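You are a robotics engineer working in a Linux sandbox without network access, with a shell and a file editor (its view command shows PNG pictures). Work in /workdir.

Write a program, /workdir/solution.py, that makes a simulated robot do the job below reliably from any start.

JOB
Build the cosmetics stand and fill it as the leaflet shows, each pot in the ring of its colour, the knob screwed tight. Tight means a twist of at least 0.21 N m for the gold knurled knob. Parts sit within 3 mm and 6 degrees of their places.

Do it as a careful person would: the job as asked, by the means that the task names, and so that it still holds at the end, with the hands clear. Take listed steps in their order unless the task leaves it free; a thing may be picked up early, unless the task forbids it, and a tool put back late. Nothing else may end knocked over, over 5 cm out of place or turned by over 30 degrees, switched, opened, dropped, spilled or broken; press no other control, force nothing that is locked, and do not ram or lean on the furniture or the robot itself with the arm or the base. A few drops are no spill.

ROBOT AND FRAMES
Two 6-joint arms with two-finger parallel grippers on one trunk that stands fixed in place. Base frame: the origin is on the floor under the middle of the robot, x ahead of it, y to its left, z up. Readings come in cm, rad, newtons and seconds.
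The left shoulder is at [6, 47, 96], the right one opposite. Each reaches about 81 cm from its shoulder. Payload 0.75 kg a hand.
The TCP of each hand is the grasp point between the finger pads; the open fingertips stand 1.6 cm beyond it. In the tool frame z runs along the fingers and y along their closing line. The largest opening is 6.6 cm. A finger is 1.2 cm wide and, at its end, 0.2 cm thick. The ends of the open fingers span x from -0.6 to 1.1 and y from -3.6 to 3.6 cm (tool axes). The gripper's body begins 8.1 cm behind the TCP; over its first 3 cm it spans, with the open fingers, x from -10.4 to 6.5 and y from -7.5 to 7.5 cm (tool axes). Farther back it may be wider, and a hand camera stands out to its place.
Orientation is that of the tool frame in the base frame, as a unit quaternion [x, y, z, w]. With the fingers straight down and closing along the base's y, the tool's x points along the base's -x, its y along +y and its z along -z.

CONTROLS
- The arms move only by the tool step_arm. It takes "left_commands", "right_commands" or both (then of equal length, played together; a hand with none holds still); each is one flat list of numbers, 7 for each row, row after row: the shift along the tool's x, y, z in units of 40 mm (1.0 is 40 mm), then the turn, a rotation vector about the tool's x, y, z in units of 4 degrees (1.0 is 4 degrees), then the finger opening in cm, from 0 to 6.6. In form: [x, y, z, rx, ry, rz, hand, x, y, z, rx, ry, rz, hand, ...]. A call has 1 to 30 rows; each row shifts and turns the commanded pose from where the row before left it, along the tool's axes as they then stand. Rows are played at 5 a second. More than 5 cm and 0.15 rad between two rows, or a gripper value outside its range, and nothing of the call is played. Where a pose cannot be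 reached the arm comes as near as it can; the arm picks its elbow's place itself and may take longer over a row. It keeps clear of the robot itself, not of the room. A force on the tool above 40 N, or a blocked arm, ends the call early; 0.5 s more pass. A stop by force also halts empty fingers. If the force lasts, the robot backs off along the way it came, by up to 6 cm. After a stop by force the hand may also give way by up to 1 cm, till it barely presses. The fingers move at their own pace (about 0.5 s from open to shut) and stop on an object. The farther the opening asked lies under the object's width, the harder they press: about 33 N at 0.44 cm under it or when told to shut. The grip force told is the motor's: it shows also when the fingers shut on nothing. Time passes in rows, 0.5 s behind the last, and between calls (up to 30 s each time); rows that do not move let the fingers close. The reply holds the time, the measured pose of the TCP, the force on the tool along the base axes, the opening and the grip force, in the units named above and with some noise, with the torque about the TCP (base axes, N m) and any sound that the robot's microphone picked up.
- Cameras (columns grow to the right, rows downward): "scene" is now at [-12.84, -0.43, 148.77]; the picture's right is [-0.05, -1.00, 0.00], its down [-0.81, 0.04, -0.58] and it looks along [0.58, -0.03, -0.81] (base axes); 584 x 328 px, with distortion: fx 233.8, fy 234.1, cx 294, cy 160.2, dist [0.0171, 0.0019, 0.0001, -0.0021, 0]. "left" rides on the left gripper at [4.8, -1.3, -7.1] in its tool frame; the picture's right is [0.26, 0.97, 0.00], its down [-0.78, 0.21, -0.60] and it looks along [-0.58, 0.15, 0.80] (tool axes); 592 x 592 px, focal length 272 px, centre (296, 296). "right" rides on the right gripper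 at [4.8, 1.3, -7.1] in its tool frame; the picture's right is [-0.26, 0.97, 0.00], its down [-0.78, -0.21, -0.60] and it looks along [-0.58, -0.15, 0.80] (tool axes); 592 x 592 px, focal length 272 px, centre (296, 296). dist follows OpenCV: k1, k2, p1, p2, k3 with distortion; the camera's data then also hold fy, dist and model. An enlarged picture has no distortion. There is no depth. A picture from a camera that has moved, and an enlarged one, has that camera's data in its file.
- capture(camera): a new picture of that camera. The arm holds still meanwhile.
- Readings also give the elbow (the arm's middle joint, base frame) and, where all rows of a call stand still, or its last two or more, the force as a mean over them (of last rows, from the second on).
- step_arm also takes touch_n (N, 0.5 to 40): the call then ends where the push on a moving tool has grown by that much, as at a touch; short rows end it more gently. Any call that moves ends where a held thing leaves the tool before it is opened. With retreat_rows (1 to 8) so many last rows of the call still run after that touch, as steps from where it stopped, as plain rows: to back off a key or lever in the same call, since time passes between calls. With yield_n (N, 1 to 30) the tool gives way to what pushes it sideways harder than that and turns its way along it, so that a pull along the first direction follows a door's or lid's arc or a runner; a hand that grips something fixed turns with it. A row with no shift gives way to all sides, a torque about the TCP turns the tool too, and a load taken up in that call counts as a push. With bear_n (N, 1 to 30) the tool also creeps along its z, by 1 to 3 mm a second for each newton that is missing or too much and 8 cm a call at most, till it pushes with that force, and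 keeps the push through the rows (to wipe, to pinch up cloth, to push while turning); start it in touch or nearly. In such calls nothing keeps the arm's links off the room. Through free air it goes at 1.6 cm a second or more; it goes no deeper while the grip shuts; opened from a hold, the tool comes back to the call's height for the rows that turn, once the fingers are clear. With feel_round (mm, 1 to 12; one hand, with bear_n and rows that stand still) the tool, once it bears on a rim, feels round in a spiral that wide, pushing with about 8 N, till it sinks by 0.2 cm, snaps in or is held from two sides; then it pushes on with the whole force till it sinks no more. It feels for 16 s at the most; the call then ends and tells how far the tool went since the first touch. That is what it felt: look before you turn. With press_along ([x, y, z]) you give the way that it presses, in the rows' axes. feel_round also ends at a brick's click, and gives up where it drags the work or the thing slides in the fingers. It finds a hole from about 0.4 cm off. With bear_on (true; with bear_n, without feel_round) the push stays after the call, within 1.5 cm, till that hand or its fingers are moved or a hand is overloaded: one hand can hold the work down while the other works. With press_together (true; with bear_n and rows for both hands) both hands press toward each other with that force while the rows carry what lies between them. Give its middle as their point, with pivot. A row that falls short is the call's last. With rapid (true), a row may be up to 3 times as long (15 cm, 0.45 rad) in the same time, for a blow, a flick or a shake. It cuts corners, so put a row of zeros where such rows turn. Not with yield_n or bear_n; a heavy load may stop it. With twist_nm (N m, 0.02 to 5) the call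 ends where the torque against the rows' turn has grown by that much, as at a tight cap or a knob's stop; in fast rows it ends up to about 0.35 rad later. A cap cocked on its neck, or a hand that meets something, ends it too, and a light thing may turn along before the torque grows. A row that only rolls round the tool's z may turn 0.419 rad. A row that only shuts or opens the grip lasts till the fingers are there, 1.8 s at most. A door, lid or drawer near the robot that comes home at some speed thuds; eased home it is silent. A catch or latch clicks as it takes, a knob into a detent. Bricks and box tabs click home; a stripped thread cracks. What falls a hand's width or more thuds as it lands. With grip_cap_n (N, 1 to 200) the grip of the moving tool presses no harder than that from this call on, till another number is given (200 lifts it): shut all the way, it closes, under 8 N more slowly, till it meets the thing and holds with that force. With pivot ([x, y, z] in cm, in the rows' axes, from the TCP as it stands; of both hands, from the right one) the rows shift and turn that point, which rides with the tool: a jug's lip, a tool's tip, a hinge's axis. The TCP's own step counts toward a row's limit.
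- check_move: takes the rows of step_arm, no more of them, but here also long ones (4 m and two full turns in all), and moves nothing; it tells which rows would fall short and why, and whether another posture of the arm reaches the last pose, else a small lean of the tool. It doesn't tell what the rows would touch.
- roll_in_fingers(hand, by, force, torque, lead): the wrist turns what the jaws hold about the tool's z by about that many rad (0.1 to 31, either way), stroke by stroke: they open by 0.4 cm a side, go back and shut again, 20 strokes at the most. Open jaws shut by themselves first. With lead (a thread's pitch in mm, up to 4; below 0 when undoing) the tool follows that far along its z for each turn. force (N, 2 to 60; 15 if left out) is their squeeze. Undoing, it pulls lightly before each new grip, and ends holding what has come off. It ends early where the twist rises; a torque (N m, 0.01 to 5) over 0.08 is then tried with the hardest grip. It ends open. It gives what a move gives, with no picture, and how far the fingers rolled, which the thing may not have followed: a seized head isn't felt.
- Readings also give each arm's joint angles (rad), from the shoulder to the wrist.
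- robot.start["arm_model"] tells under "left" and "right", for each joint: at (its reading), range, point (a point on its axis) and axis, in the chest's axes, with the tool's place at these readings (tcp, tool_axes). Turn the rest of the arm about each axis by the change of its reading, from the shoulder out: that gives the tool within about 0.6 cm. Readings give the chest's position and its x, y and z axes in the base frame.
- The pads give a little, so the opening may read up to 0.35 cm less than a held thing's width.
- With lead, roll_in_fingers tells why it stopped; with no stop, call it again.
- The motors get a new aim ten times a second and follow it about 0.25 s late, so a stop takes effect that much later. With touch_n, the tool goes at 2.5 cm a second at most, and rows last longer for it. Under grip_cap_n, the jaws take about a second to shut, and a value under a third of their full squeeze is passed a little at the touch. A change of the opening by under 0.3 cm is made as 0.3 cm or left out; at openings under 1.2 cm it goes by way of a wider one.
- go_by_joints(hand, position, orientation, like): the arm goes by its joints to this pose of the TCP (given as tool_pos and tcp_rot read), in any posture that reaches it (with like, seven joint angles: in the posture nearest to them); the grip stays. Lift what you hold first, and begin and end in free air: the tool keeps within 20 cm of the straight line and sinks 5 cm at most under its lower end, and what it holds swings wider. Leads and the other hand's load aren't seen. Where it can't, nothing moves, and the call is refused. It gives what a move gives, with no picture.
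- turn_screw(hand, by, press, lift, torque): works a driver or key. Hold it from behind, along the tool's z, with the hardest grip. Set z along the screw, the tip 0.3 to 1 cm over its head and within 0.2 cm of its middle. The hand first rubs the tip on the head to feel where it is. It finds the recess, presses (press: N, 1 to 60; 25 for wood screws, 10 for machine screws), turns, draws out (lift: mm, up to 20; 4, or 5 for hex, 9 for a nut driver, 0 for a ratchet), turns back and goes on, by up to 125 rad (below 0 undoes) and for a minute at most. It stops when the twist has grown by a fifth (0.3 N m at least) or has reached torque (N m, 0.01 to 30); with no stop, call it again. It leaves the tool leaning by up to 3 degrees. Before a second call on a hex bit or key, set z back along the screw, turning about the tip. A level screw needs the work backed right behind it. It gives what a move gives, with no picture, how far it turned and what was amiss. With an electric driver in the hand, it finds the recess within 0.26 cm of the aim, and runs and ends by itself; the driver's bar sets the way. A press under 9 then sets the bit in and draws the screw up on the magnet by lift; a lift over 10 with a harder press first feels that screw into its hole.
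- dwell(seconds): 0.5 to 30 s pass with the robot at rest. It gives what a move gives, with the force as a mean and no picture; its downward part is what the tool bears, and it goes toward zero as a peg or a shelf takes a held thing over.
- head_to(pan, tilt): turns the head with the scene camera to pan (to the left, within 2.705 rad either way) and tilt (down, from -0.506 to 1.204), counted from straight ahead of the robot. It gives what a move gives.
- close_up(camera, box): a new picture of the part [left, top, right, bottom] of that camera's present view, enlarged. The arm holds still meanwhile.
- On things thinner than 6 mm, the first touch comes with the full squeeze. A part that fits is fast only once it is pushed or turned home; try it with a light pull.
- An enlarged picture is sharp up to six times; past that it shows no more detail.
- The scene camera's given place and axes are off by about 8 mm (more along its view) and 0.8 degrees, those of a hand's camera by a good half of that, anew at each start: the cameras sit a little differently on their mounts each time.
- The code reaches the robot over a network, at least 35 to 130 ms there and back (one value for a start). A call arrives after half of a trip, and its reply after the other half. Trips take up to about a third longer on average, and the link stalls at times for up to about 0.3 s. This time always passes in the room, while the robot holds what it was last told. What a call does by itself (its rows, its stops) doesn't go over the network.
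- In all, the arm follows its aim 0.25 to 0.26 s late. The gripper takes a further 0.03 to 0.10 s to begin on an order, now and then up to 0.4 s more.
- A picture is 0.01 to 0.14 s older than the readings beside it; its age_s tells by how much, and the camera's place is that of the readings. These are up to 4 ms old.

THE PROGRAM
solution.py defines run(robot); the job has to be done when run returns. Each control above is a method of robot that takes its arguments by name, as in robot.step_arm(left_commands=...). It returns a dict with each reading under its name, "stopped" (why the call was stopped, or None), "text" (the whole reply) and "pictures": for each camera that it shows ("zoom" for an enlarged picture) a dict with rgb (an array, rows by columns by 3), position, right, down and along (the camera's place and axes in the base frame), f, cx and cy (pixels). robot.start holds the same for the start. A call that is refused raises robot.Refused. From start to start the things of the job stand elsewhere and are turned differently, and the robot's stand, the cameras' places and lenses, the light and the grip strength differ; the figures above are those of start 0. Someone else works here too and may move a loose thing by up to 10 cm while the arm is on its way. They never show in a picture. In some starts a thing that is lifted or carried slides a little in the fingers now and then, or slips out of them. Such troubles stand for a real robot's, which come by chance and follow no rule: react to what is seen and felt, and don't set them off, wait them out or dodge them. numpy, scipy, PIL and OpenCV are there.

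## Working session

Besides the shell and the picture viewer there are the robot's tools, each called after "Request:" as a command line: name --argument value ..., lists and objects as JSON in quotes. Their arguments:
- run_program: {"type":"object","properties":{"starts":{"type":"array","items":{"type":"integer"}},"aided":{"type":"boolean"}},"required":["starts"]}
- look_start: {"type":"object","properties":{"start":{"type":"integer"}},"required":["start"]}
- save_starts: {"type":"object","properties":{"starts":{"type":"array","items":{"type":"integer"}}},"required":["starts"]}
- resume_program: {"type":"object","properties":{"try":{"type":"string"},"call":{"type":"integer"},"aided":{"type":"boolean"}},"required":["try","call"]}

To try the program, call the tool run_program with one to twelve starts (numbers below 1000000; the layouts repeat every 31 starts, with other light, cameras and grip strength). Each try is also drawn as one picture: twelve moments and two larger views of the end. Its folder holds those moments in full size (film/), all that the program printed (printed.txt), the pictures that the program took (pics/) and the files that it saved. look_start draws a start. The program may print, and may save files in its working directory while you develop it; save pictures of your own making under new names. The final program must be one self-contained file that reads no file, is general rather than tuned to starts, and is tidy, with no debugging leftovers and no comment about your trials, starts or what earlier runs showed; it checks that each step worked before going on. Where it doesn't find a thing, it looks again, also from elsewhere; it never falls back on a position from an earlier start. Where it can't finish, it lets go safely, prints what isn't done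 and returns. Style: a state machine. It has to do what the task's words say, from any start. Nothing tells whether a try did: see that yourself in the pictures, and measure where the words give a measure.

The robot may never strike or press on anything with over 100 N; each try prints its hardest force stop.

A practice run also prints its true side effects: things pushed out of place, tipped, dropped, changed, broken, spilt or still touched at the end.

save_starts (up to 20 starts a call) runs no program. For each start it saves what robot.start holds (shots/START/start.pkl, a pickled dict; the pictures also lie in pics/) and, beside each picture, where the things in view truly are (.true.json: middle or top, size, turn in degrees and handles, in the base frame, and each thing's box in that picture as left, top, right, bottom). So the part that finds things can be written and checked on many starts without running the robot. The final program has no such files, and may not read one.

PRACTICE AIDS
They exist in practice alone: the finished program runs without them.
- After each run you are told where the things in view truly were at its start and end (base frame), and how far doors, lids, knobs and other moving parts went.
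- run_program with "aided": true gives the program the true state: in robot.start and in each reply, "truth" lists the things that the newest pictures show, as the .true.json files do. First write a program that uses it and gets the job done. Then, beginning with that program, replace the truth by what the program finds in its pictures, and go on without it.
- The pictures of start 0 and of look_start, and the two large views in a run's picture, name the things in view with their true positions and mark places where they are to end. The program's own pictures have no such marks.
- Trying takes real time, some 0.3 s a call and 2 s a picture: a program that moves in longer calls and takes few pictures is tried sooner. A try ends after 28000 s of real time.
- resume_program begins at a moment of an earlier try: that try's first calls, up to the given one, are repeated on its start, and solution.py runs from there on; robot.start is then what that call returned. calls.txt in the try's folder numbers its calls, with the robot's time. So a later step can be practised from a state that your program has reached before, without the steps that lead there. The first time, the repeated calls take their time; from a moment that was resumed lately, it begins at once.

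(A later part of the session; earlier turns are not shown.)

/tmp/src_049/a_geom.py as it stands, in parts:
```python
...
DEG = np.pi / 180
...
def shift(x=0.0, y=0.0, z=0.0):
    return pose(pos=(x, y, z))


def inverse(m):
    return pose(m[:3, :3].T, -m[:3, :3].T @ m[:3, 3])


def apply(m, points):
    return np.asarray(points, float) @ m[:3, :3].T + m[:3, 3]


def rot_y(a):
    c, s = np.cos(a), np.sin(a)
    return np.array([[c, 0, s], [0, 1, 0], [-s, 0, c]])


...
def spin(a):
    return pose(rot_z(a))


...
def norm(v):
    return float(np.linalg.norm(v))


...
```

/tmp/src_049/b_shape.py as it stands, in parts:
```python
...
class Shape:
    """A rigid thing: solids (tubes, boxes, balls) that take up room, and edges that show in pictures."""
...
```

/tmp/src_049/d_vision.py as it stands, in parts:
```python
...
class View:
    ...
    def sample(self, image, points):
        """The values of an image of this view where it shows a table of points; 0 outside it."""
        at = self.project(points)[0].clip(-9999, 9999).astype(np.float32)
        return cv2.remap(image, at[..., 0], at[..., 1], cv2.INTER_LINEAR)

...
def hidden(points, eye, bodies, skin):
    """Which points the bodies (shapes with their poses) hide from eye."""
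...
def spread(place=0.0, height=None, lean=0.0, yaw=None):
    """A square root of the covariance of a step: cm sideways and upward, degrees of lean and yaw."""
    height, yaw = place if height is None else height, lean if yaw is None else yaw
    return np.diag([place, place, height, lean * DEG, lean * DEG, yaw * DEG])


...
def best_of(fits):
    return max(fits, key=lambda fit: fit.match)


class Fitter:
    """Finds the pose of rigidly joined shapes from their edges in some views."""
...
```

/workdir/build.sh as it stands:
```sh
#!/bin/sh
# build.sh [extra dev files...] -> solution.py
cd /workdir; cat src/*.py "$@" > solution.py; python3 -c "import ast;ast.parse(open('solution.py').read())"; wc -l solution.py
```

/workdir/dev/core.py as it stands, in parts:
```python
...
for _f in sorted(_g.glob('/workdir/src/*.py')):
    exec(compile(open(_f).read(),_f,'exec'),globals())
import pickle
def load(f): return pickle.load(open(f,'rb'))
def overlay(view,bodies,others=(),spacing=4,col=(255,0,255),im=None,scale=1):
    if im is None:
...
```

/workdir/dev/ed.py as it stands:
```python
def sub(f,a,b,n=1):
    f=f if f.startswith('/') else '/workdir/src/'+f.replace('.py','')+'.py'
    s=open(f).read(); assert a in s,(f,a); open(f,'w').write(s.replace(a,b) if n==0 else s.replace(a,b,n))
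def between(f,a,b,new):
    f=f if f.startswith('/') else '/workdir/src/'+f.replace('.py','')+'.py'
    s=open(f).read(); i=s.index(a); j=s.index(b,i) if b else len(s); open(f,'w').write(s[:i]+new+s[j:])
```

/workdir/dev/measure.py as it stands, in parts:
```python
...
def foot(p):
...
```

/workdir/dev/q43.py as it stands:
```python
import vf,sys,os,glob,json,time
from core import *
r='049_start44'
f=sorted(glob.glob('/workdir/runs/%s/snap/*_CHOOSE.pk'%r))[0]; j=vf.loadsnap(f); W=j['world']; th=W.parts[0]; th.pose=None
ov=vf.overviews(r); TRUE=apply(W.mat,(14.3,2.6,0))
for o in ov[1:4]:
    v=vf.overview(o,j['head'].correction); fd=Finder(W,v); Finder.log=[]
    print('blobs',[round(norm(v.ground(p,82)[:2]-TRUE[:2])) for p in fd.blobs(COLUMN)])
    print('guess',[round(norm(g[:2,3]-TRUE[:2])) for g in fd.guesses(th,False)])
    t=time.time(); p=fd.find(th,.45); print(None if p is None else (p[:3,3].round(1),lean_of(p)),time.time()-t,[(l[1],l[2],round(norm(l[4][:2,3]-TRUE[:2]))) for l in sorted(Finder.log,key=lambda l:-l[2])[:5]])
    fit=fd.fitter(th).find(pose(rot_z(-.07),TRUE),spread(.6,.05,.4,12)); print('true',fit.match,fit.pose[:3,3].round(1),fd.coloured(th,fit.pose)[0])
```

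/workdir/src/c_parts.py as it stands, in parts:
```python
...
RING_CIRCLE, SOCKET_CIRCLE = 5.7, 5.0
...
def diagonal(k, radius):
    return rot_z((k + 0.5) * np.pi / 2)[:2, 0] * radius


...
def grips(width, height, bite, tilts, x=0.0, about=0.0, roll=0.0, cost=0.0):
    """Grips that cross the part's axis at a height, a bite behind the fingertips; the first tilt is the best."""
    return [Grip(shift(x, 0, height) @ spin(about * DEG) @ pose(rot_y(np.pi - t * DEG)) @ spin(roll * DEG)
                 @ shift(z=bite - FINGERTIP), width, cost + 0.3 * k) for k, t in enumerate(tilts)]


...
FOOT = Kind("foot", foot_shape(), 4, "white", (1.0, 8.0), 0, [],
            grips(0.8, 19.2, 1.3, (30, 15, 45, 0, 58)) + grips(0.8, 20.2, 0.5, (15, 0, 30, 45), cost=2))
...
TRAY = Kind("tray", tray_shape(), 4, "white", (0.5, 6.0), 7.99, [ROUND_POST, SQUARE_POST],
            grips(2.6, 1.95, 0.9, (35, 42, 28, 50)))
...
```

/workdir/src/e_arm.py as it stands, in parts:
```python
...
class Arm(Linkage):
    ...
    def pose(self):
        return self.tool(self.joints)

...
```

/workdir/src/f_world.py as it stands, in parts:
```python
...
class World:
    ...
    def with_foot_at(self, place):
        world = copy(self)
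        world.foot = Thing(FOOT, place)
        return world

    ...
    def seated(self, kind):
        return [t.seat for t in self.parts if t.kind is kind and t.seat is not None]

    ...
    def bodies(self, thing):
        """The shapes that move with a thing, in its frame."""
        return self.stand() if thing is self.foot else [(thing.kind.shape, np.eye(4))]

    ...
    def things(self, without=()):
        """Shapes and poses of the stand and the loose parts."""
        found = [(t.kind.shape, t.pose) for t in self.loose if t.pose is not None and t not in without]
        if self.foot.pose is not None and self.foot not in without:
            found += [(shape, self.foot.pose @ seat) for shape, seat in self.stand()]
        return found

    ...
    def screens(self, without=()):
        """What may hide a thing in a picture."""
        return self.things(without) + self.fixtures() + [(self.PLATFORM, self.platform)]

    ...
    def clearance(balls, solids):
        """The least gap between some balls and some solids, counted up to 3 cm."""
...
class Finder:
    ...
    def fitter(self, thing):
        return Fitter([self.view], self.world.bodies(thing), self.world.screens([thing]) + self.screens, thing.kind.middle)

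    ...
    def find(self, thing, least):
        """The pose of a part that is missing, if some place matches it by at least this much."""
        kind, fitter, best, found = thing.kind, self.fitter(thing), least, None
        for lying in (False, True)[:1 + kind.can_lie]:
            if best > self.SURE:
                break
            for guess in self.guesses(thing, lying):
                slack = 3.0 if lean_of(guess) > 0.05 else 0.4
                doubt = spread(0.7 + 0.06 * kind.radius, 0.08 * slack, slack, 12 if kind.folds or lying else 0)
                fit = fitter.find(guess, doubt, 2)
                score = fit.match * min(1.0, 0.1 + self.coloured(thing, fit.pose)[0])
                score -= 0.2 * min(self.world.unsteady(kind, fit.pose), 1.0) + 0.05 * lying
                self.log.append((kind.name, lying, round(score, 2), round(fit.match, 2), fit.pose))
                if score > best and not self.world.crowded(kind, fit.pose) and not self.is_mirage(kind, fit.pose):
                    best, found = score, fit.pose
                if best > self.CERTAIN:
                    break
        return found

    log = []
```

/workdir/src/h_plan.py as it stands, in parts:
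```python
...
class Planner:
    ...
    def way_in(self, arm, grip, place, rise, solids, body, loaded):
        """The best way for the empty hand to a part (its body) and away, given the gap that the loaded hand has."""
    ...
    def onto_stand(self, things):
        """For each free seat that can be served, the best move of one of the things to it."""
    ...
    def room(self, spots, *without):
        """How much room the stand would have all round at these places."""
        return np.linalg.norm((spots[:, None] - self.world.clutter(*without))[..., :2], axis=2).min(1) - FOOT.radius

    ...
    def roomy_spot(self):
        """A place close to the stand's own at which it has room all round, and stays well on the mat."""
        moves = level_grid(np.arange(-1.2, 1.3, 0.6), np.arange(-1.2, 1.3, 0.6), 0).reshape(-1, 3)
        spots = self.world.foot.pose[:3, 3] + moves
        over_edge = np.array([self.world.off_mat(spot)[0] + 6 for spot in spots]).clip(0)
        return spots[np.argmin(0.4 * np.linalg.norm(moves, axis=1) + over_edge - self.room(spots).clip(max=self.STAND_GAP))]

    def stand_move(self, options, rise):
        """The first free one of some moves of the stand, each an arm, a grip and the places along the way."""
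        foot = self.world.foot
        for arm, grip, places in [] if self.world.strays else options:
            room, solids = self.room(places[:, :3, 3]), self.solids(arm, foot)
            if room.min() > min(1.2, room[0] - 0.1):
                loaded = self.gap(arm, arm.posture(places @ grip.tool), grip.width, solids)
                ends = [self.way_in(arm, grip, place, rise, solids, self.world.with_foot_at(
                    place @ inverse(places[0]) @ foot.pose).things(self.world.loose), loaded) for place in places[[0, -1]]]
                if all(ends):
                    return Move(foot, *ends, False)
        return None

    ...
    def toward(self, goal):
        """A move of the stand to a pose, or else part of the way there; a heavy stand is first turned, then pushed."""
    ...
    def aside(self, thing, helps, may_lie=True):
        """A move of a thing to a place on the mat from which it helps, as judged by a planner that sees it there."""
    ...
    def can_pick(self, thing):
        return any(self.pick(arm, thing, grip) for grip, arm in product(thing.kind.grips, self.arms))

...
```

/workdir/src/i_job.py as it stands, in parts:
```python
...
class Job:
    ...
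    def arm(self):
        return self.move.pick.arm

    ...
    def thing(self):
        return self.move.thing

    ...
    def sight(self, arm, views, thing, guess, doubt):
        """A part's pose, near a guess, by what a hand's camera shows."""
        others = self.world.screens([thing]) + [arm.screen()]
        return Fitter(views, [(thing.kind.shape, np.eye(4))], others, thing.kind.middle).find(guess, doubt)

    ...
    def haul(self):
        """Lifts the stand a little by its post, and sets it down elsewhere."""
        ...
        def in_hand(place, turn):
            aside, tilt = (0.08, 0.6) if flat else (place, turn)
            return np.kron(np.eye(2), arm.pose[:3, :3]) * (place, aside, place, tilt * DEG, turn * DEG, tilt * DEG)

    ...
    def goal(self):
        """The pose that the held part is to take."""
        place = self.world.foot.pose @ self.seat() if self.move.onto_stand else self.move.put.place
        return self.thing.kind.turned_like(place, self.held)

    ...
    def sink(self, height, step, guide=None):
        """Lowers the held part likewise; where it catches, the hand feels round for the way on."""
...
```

```bash
cd /workdir && pkill -f sim.py; cat /tmp/s0.txt /tmp/s1.txt | awk 'NF>3||$3>30{print;next}{printf "%s ",$1}' | tail -c 60; echo; cat src/a_geom.py src/b_shape.py; ./build.sh; python3 -m pyflakes solution.py 2>&1 | head; awk 'length>120{n++} length>130{m++} END{print n, m}' solution.py
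```

```text
1026 1027 1028 1029 1030 2013 2018 2010 2012 2004 2008 2020 
from collections import Counter
from contextlib import suppress
from copy import copy
from dataclasses import dataclass, field
from enum import Enum, auto
from functools import cache, cached_property
from itertools import chain, permutations, product

import cv2
import numpy as np
from scipy.optimize import least_squares
from scipy.spatial.transform import Rotation

# ------------------------------------------------------------------ frames
# Lengths are in cm, angles in rad; a pose is a 4 x 4 matrix.

UP = np.array([0.0, 0.0, 1.0])
DEG = np.pi / 180


def pose(rot=None, pos=None):
    m = np.eye(4)
    if rot is not None:
        m[:3, :3] = rot
    if pos is not None:
        m[:3, 3] = pos
    return m


def shift(x=0.0, y=0.0, z=0.0):
    return pose(pos=(x, y, z))


def inverse(m):
    return pose(m[:3, :3].T, -m[:3, :3].T @ m[:3, 3])


def apply(m, points):
    return np.asarray(points, float) @ m[:3, :3].T + m[:3, 3]


def rot_y(a):
    c, s = np.cos(a), np.sin(a)
    return np.array([[c, 0, s], [0, 1, 0], [-s, 0, c]])


def rot_z(a):
    c, s = np.cos(a), np.sin(a)
    return np.array([[c, -s, 0], [s, c, 0], [0, 0, 1]])


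def spin(a):
    return pose(rot_z(a))


def rot_of(vector):
    return cv2.Rodrigues(np.asarray(vector, float))[0]


def vector_of(rot):
    return Rotation.from_matrix(rot).as_rotvec()


def norm(v):
    return float(np.linalg.norm(v))


def unit(v):
    return np.asarray(v, float) / (norm(v) + 1e-12)


def wrap(a, period=2 * np.pi):
    return (a + period / 2) % period - period / 2


def bearing(v):
    return float(np.arctan2(v[1], v[0]))


def yaw_of(m):
    return float(np.arctan2(m[1, 0] - m[0, 1], m[0, 0] + m[1, 1]))


def lean_of(m):
    return float(np.arccos(np.clip(m[2, 2], -1, 1)))


def upright(m, height):
    """A pose with its lean taken out, at a height."""
    return pose(rot_z(yaw_of(m)), (*m[:2, 3], height))


def turn_onto(a, b):
    """The least rotation that takes direction a to direction b."""
    axis = np.cross(a, b)
    return rot_of(unit(axis) * np.arctan2(norm(axis), np.dot(a, b)))


def nudged(m, step, about):
    """Pose m shifted by step[:3] and turned by step[3:] about a point, all in the outer frame."""
    rot = rot_of(step[3:])
    return pose(rot, about + step[:3] - rot @ about) @ m


def step_between(a, b, about):
    """The step for which nudged(a, step, about) is b."""
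    d = b @ inverse(a)
    return np.r_[apply(d, about) - about, vector_of(d[:3, :3])]


def blend(a, b, share):
    return nudged(a, step_between(a, b, a[:3, 3]) * share, a[:3, 3])


def apart(a, b):
    """The distance and the angle between two poses."""
    step = step_between(a, b, a[:3, 3])
    return norm(step[:3]), norm(step[3:])


# ------------------------------------------------------------------ shapes

class Shape:
    """A rigid thing: solids (tubes, boxes, balls) that take up room, and edges that show in pictures."""

    PITCH = 0.06
    SKIN = 0.02

    def __init__(self, balls=()):
        self.tubes, self.boxes, self.balls = np.zeros((0, 6)), np.zeros((0, 2, 3)), np.reshape(balls, (-1, 4))
        self.marks, self.walls, self.paints = np.zeros((0, 6)), [], []

    def line(self, a, b):
        a, b = np.array(a, float), np.array(b, float)
        n = int(norm(b - a) / self.PITCH + 1.37)
        t = (np.arange(n)[:, None] + 0.5) / n
        self.marks = np.r_[self.marks, np.c_[a + (b - a) * t, np.tile(unit(b - a), (n, 1))]]

    def loop(self, corners):
        for a, b in zip(corners, np.roll(corners, 1, axis=0)):
            self.line(a, b)

    def square(self, half, z):
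        self.loop([(half, half, z), (-half, half, z), (-half, -half, z), (half, -half, z)])

    def circle(self, r, z, at=(0, 0)):
        n = int(2 * np.pi * r / self.PITCH + 1.37)
        a = np.arange(n) * 2 * np.pi / n
        c, s = np.cos(a), np.sin(a)
        self.marks = np.r_[self.marks, np.c_[at[0] + r * c, at[1] + r * s, np.full(n, z), -s, c, np.zeros(n)]]

    def tube(self, inner, outer, low, high, at=(0, 0), outline=True):
        self.tubes = np.r_[self.tubes, [(*at, inner, outer, low, high)]]
        if outline:
            self.walls.append((*at, outer, low, high))

    def box(self, a, b, quarter=0, edges="top side bottom"):
        ends = np.array([a, b]) @ rot_z(quarter * np.pi / 2).T
        lo, hi = ends.min(0), ends.max(0)
        self.boxes = np.r_[self.boxes, [(lo, hi)]]
        ring = np.array([(lo[0], lo[1], 0), (hi[0], lo[1], 0), (hi[0], hi[1], 0), (lo[0], hi[1], 0)])
        bottom, top = ring + lo[2] * UP, ring + hi[2] * UP
        if "top" in edges:
            self.loop(top)
        if "bottom" in edges:
            self.loop(bottom)
        if "side" in edges:
            for p, q in zip(bottom, top):
                self.line(p, q)

    def paint(self, colour, start, end):
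        """Notes the colour of a round surface that runs from one (radius, height) to another."""
        share, a = (np.arange(60) + 0.5) / 60, np.arange(60) * 2.39996
        r, z = (np.array(start) + share[:, None] * np.subtract(end, start)).T
        self.paints.append((colour, np.c_[r * np.cos(a), r * np.sin(a), z]))

    @cached_property
    def bounds(self):
        """The lowest and the highest corner of a box round all solids."""
        x, y, _, r, low, high = self.tubes.T
        ends = np.r_[np.c_[x - r, y - r, low], np.c_[x + r, y + r, high], self.boxes.reshape(-1, 3),
                     self.balls[:, :3] - self.balls[:, 3:], self.balls[:, :3] + self.balls[:, 3:]]
        return np.array([ends.min(0), ends.max(0)])

    def distance(self, points, within=np.inf):
        """Each point's distance from the solids; beyond `within` it may be told too small."""
        out = box_distance(points, self.bounds[None])[:, 0]
        near = out < within
        if near.any():
            p = points[near]
            x, y, inner, outer, low, high = self.tubes.T
            r = np.hypot(p[:, :1] - x, p[:, 1:2] - y)
            side = np.maximum(np.where(inner > 0, inner - r, -np.inf), r - outer)
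            end = np.maximum(low - p[:, 2:], p[:, 2:] - high)
            tubes = np.hypot(side.clip(0), end.clip(0)) + np.maximum(side, end).clip(max=0)
            balls = np.linalg.norm(p[:, None] - self.balls[:, :3], axis=2) - self.balls[:, 3]
            out[near] = np.c_[tubes, box_distance(p, self.boxes), balls].min(1)
        return out

    def edges(self, eye):
        """Points and tangents of all edges, with the outlines of round walls as seen from eye."""
        out = [self.marks]
        for x, y, r, low, high in self.walls:
            n = int((high - low) / self.PITCH + 1.37)
            z = low + (high - low) * (np.arange(n) + 0.5) / n
            to_eye = eye[:2] - (x, y)
            half = np.arccos(min(r / (norm(to_eye) + 1e-9), 1.0))
            for a in bearing(to_eye) + np.array([half, -half]):
                rows = np.tile([x + r * np.cos(a), y + r * np.sin(a), 0, 0, 0, 1.0], (n, 1))
                rows[:, 2] = z
                out.append(rows)
        return np.concatenate(out)

    def hides(self, points, eye, skin=SKIN):
        """Which points this shape hides from eye; a skin below 0 makes its solids larger."""
        ray = eye - points
        ray[np.abs(ray) < 1e-9] = 1e-9
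        hidden = crosses(points, ray, self.bounds[None], min(skin, 0))
        if not hidden.any():
            return hidden
        p, ray = points[hidden], ray[hidden]
        x, y, inner, outer, low, high = self.tubes.T
        ta, tb = (low + skin - p[:, 2:]) / ray[:, 2:], (high - skin - p[:, 2:]) / ray[:, 2:]
        px, py, a = p[:, :1] - x, p[:, 1:2] - y, ray[:, :1] ** 2 + ray[:, 1:2] ** 2
        mid = -(px * ray[:, :1] + py * ray[:, 1:2]) / a
        miss = px ** 2 + py ** 2 - mid ** 2 * a
        wide = np.sqrt(np.maximum((outer - skin) ** 2 - miss, 0) / a)
        bore = np.sqrt(np.maximum(np.where(inner > 0, inner + skin, 0) ** 2 - miss, 0) / a)
        enter = np.maximum(np.minimum(ta, tb), mid - wide).clip(0)
        leave = np.minimum(np.maximum(ta, tb), mid + wide).clip(max=1)
        by_tubes = ((enter < leave) & ((enter < mid - bore) | (leave > mid + bore))).any(1)
        to_balls = self.balls[:, :3] - p[:, None]
        along = ((to_balls * ray[:, None]).sum(2) / (ray ** 2).sum(1, keepdims=True)).clip(0, 1)
        by_balls = (np.linalg.norm(to_balls - along[..., None] * ray[:, None], axis=2) < self.balls[:, 3] - skin).any(1)
        hidden[hidden] = by_tubes | by_balls | crosses(p, ray, self.boxes, skin)
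        return hidden


def box_distance(points, boxes):
    out = np.maximum(boxes[:, 0] - points[:, None], points[:, None] - boxes[:, 1])
    return np.linalg.norm(out.clip(0), axis=2) + out.max(2, initial=-np.inf).clip(max=0)


def crosses(points, rays, boxes, skin):
    """Which of the stretches from points along rays pass through any of the boxes."""
    ta = (boxes[:, 0] + skin - points[:, None]) / rays[:, None]
    tb = (boxes[:, 1] - skin - points[:, None]) / rays[:, None]
    return (np.minimum(ta, tb).max(2, initial=0) < np.maximum(ta, tb).min(2, initial=1)).any(1)
2655 solution.py
python3.13: No module named pyflakes
25 1
```

```bash
cd /workdir/dev && python3 - <<'E'
from ed import *
sub('f_world',"""                self.log.append((kind.name, lying, round(score, 2), round(fit.match, 2), fit.pose))
""","")
sub('f_world',"""

    log = []""","")
sub('a_geom',"from collections import Counter",'''"""Builds the cosmetics stand in the leaflet's order and screws its knob tight.

The parts are found by fitting models of their edges to pictures, and the arms are calibrated on the stand's foot.
A planner picks each next move: a part onto the stand, a part to a better place, or the stand to where it can be
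served. The state machine (Job, at the end) carries the moves out and checks each one with the hands' cameras.
"""

from collections import Counter''')
sub('/workdir/dev/core.py',"open(_f).read(),_f","open(_f).read().replace('                if score > best and not','                self.log.append((kind.name, lying, round(score, 2), round(fit.match, 2), fit.pose))\\n                if score > best and not'),_f")
sub('/workdir/dev/core.py',"import pickle\n","import pickle\nFinder.log=[]\n")
E
cd ..; ./build.sh; awk 'length>120{print FILENAME": "FNR": "$0}' src/*.py | cut -c5-
```

```text
2659 solution.py
c_parts.py: 264:         return [shift(guide.x) @ spin(turn) @ shift(-guide.x) for guide in self.guides if guide.x for turn in (-7 * DEG, 7 * DEG)]
c_parts.py: 306:             grips(3.0, 1.6, 0.9, (0,)) + grips(3.0, 1.6, 0.7, (30, 42), cost=1) + grips(3.0, 1.8, 0.6, (52, 48), cost=2),
d_vision.py: 21:         cv2.warpAffine(np.asarray(t["rgb"], np.uint8), warp, size.tolist(), rgb, cv2.INTER_LINEAR, cv2.BORDER_TRANSPARENT)
e_arm.py: 51:         upper = np.arccos(w[..., 2] / span) - np.arctan2(self.FORE * np.sin(bend), self.UPPER + self.FORE * np.cos(bend))
e_arm.py: 183:         sizes = np.maximum(np.linalg.norm(steps[:, :3], axis=1) / shift_step, np.linalg.norm(steps[:, 3:], axis=1) / turn_step)
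f_world.py: 68:             seats = [shift(*apply(self.seated(TRAY)[0], (*diagonal(k, SOCKET_CIRCLE), 0))[:2], kind.level) for k in range(4)]
f_world.py: 86:         return [t for t in self.loose if t.pose is not None and norm((t.pose - self.foot.pose)[:2, 3]) < FOOT.radius - 1]
f_world.py: 108:         return rings + [(colour, apply(m, points)) for shape, m in self.bodies(thing) for colour, points in shape.paints]
f_world.py: 248:             top *= cv2.dilate(self.view.sample((self.view.slope / (12 * self.view.grain)).clip(max=1) ** 2, points), None)
f_world.py: 266:         """The share of the part's painted faces that show their colours, at the best pose within reach; and that pose."""
f_world.py: 271:         facing = ~hidden(points, self.view.eye, [(shape, place @ m) for shape, m in self.world.bodies(thing)], Shape.SKIN)
f_world.py: 280:         return Fitter([self.view], self.world.bodies(thing), self.world.screens([thing]) + self.screens, thing.kind.middle)
h_plan.py: 179:         return spots[np.argmin(0.4 * np.linalg.norm(moves, axis=1) + over_edge - self.room(spots).clip(max=self.STAND_GAP))]
h_plan.py: 189:                     place @ inverse(places[0]) @ foot.pose).things(self.world.loose), loaded) for place in places[[0, -1]]]
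h_plan.py: 241:             moves = (self.haul(pose(goal[:3, :3], spot)) for goal, spot in product(goals, (self.roomy_spot(), here[:3, 3])))
h_plan.py: 262:                 yield self.aside(thing, lambda then: norm(thing.pose[:3, 3] - spot) > FOOT.radius + 4 + thing.kind.radius)
h_plan.py: 275:         return next(filter(None, (self.toward(goal) for _, goal in sorted(options, key=lambda option: option[0]))), None)
h_plan.py: 280:         """Free poses on the mat or before it, well within an arm's reach: upright, or lying with the top not toward that arm."""
h_plan.py: 380:                 yield self.aside(other, lambda then: then.can_pick(thing) and thing not in free or then.onto_stand([thing]))
h_plan.py: 388:         """Postures that take an arm, with a thing that it may hold, up from its place, over the parts and down again."""
i_job.py: 116:         fit = best_of(fitter.find(shift(*ray * far) @ foot, spread(1.2, 0.8, 1.0, 2)) for far in np.arange(-4.5, 5, 1.5))
i_job.py: 134:                 return (balls[:-6, 2] - balls[:-6, 3]).min() > 100 and world.clearance(balls + (0, 0, 0, 2), solids) > 2.5
i_job.py: 389:         A divider is seen edge-on, so it is taken to lie flat on the pads, and to slide straight down unless it slides far.
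i_job.py: 402:                 other = self.sight(arm, views, thing, pads @ pose(rot_y(turn), (x, 0, z)) @ inverse(pads) @ known, in_hand(0.25, 4))
i_job.py: 522:         if all(map(self.enter, kind.guides)) and self.sink(kind.drop + 0.5, 1.0, kind.guides[-1]) and self.sink(kind.drop, 0.3):
```

```bash
cd /workdir/dev && python3 - <<'E'
from ed import *
sub('c_parts',"""        return [shift(guide.x) @ spin(turn) @ shift(-guide.x) for guide in self.guides if guide.x for turn in (-7 * DEG, 7 * DEG)]""",
"""        return [shift(guide.x) @ spin(turn) @ shift(-guide.x)
                for guide in self.guides if guide.x for turn in (-7 * DEG, 7 * DEG)]""")
sub('c_parts',"""grips(3.0, 1.6, 0.7, (30, 42), cost=1) + grips(3.0, 1.8, 0.6, (52, 48), cost=2),
            drop=0.8)""","""grips(3.0, 1.6, 0.7, (30, 42), cost=1)
            + grips(3.0, 1.8, 0.6, (52, 48), cost=2), drop=0.8)""")
sub('d_vision',"""size.tolist(), rgb, cv2.INTER_LINEAR, cv2.BORDER_TRANSPARENT)""","""size.tolist(), rgb, borderMode=cv2.BORDER_TRANSPARENT)""")
sub('e_arm',"""        upper = np.arccos(w[..., 2] / span) - np.arctan2(self.FORE * np.sin(bend), self.UPPER + self.FORE * np.cos(bend))
""","""        elbow_up = np.arctan2(self.FORE * np.sin(bend), self.UPPER + self.FORE * np.cos(bend))
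        upper = np.arccos(w[..., 2] / span) - elbow_up
""")
sub('e_arm',"""        sizes = np.maximum(np.linalg.norm(steps[:, :3], axis=1) / shift_step, np.linalg.norm(steps[:, 3:], axis=1) / turn_step)
""","""        sizes = (np.linalg.norm(steps.reshape(-1, 2, 3), axis=2) / (shift_step, turn_step)).max(1)
""")
sub('f_world',"""            seats = [shift(*apply(self.seated(TRAY)[0], (*diagonal(k, SOCKET_CIRCLE), 0))[:2], kind.level) for k in range(4)]
""","""            sockets = apply(self.seated(TRAY)[0], [(*diagonal(k, SOCKET_CIRCLE), 0) for k in range(4)])
            seats = [shift(x, y, kind.level) for x, y, _ in sockets]
""")
sub('f_world',"""        return [t for t in self.loose if t.pose is not None and norm((t.pose - self.foot.pose)[:2, 3]) < FOOT.radius - 1]""",
"""        return [t for t in self.loose
                if t.pose is not None and norm((t.pose - self.foot.pose)[:2, 3]) < FOOT.radius - 1]""")
sub('f_world',"""        return rings + [(colour, apply(m, points)) for shape, m in self.bodies(thing) for colour, points in shape.paints]""",
"""        return rings + [(colour, apply(m, points))
                        for shape, m in self.bodies(thing) for colour, points in shape.paints]""")
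sub('f_world',"""            top *= cv2.dilate(self.view.sample((self.view.slope / (12 * self.view.grain)).clip(max=1) ** 2, points), None)
""","""            edges = (self.view.slope / (12 * self.view.grain)).clip(max=1) ** 2
            top *= cv2.dilate(self.view.sample(edges, points), None)
""")
sub('f_world','''"""The share of the part's painted faces that show their colours, at the best pose within reach; and that pose."""''','''"""The share of the part's faces that show their colours at the best pose within reach, and that pose."""''')
sub('f_world',"""        facing = ~hidden(points, self.view.eye, [(shape, place @ m) for shape, m in self.world.bodies(thing)], Shape.SKIN)
""","""        bodies = [(shape, place @ m) for shape, m in self.world.bodies(thing)]
        facing = ~hidden(points, self.view.eye, bodies, Shape.SKIN)
""")
sub('f_world',"""        return Fitter([self.view], self.world.bodies(thing), self.world.screens([thing]) + self.screens, thing.kind.middle)""",
"""        others = self.world.screens([thing]) + self.screens
        return Fitter([self.view], self.world.bodies(thing), others, thing.kind.middle)""")
sub('h_plan',"""        return spots[np.argmin(0.4 * np.linalg.norm(moves, axis=1) + over_edge - self.room(spots).clip(max=self.STAND_GAP))]""",
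"""        room = self.room(spots).clip(max=self.STAND_GAP)
        return spots[np.argmin(0.4 * np.linalg.norm(moves, axis=1) + over_edge - room)]""")
sub('h_plan',"""                ends = [self.way_in(arm, grip, place, rise, solids, self.world.with_foot_at(
                    place @ inverse(places[0]) @ foot.pose).things(self.world.loose), loaded) for place in places[[0, -1]]]
""","""                ends = []
                for place in places[[0, -1]]:
                    stand = [(shape, place @ inverse(places[0]) @ foot.pose @ m) for shape, m in self.world.stand()]
                    ends.append(self.way_in(arm, grip, place, rise, solids, stand, loaded))
""")
sub('h_plan',"""            moves = (self.haul(pose(goal[:3, :3], spot)) for goal, spot in product(goals, (self.roomy_spot(), here[:3, 3])))
""","""            spots = self.roomy_spot(), here[:3, 3]
            moves = (self.haul(pose(goal[:3, :3], spot)) for goal, spot in product(goals, spots))
""")
sub('h_plan',"""                yield self.aside(thing, lambda then: norm(thing.pose[:3, 3] - spot) > FOOT.radius + 4 + thing.kind.radius)
""","""                clear = FOOT.radius + 4 + thing.kind.radius
                yield self.aside(thing, lambda then: norm(thing.pose[:3, 3] - spot) > clear)
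""")
sub('h_plan',"""        return next(filter(None, (self.toward(goal) for _, goal in sorted(options, key=lambda option: option[0]))), None)""",
"""        options.sort(key=lambda option: option[0])
        return next(filter(None, (self.toward(goal) for _, goal in options)), None)""")
sub('h_plan','''"""Free poses on the mat or before it, well within an arm's reach: upright, or lying with the top not toward that arm."""''','''"""Free poses on or before the mat, well within an arm's reach: upright, or lying with the top away from it."""''')
sub('h_plan',"""                yield self.aside(other, lambda then: then.can_pick(thing) and thing not in free or then.onto_stand([thing]))""",
"""                yield self.aside(other, lambda then: then.onto_stand([thing]) if thing in free else then.can_pick(thing))""")
sub('h_plan','''"""Postures that take an arm, with a thing that it may hold, up from its place, over the parts and down again."""''','''"""Postures that take an arm, with what it holds, up from its place, over the parts and down again."""''')
sub('i_job',"""        fit = best_of(fitter.find(shift(*ray * far) @ foot, spread(1.2, 0.8, 1.0, 2)) for far in np.arange(-4.5, 5, 1.5))
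""","""        depths = np.arange(-4.5, 5, 1.5)
        fit = best_of(fitter.find(shift(*ray * depth) @ foot, spread(1.2, 0.8, 1.0, 2)) for depth in depths)
""")
sub('i_job',"""                return (balls[:-6, 2] - balls[:-6, 3]).min() > 100 and world.clearance(balls + (0, 0, 0, 2), solids) > 2.5
""","""                hand_height = (balls[:-6, 2] - balls[:-6, 3]).min()
                return hand_height > 100 and world.clearance(balls + (0, 0, 0, 2), solids) > 2.5
""")
sub('i_job',"""        A divider is seen edge-on, so it is taken to lie flat on the pads, and to slide straight down unless it slides far.
""","""        A divider is seen edge-on, so it is taken to lie flat on the pads, and a small slide to go straight down.
""")
sub('i_job',"""                other = self.sight(arm, views, thing, pads @ pose(rot_y(turn), (x, 0, z)) @ inverse(pads) @ known, in_hand(0.25, 4))
""","""                slid = pads @ pose(rot_y(turn), (x, 0, z)) @ inverse(pads) @ known
                other = self.sight(arm, views, thing, slid, in_hand(0.25, 4))
""")
sub('i_job',"""        if all(map(self.enter, kind.guides)) and self.sink(kind.drop + 0.5, 1.0, kind.guides[-1]) and self.sink(kind.drop, 0.3):
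""","""        entered = all(map(self.enter, kind.guides))
        if entered and self.sink(kind.drop + 0.5, 1.0, kind.guides[-1]) and self.sink(kind.drop, 0.3):
""")
E
cd ..; awk 'length>120{print FILENAME": "FNR": "$0}' src/*.py | cut -c5-; cd dev; python3 q43.py | grep -v -E "^(blobs|guess)" | cut -c1-60 | head -2 & V=1 python3 sim.py 18 | cut -c1-700; wait; cd ..; cat dev/opt.py; ./build.sh dev/hooks.py; rm -rf /tmp/src_052; cp -r src /tmp/src_052
```

```text
h_plan.py: 386:                 yield self.aside(other, lambda then: then.onto_stand([thing]) if thing in free else then.can_pick(thing))
(array([66.5, 13.6, 75. ]), 0.0002511129596208316) 1.1717844
true 0.7860901925888991 [66.5 13.6 75. ] 1.0
18 21s 26 HAULl30(47,1 +0) col:l57/2.6 yel:r30/0.8 HAULl30(41,1 +0) pur:r30/1.6 blu:r30/1.7 HAULr30(41,1 -60)[5s] gre:r30/3.3 div:r32/1.8 div:r32/2.9 HAULr30(41,1 +97) div:r32/3.1 ASIDE-lip:r55/3.8 HAULr30(41,1 +30) div:r40/2.5 tra:l35/4.4 lip:r35/0.1 lip:l35/1.0 lip:r35/1.1 lip:r35/3.8 spa:l35/0.5 dis:l28/4.1 was:l20/3.8 PUSHr40(41,10 +0) ASIDE-kno:l48/10.5 kno:l0/0.7
OPT={}
2811 solution.py
```

```bash
cd /workdir/dev && python3 - <<'E'
from ed import *
sub('h_plan',"""                yield self.aside(other, lambda then: then.onto_stand([thing]) if thing in free else then.can_pick(thing))""",
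"""                yield self.aside(other, lambda then: then.can_pick(thing) and (
                    thing not in free or then.onto_stand([thing])))""")
E
cd ..; ./build.sh dev/hooks.py; rm -rf /tmp/src_052; cp -r src /tmp/src_052; df -h /workdir | tail -1
```

```text
2812 solution.py
/dev/vda        252G   40G   42G  49% /
```

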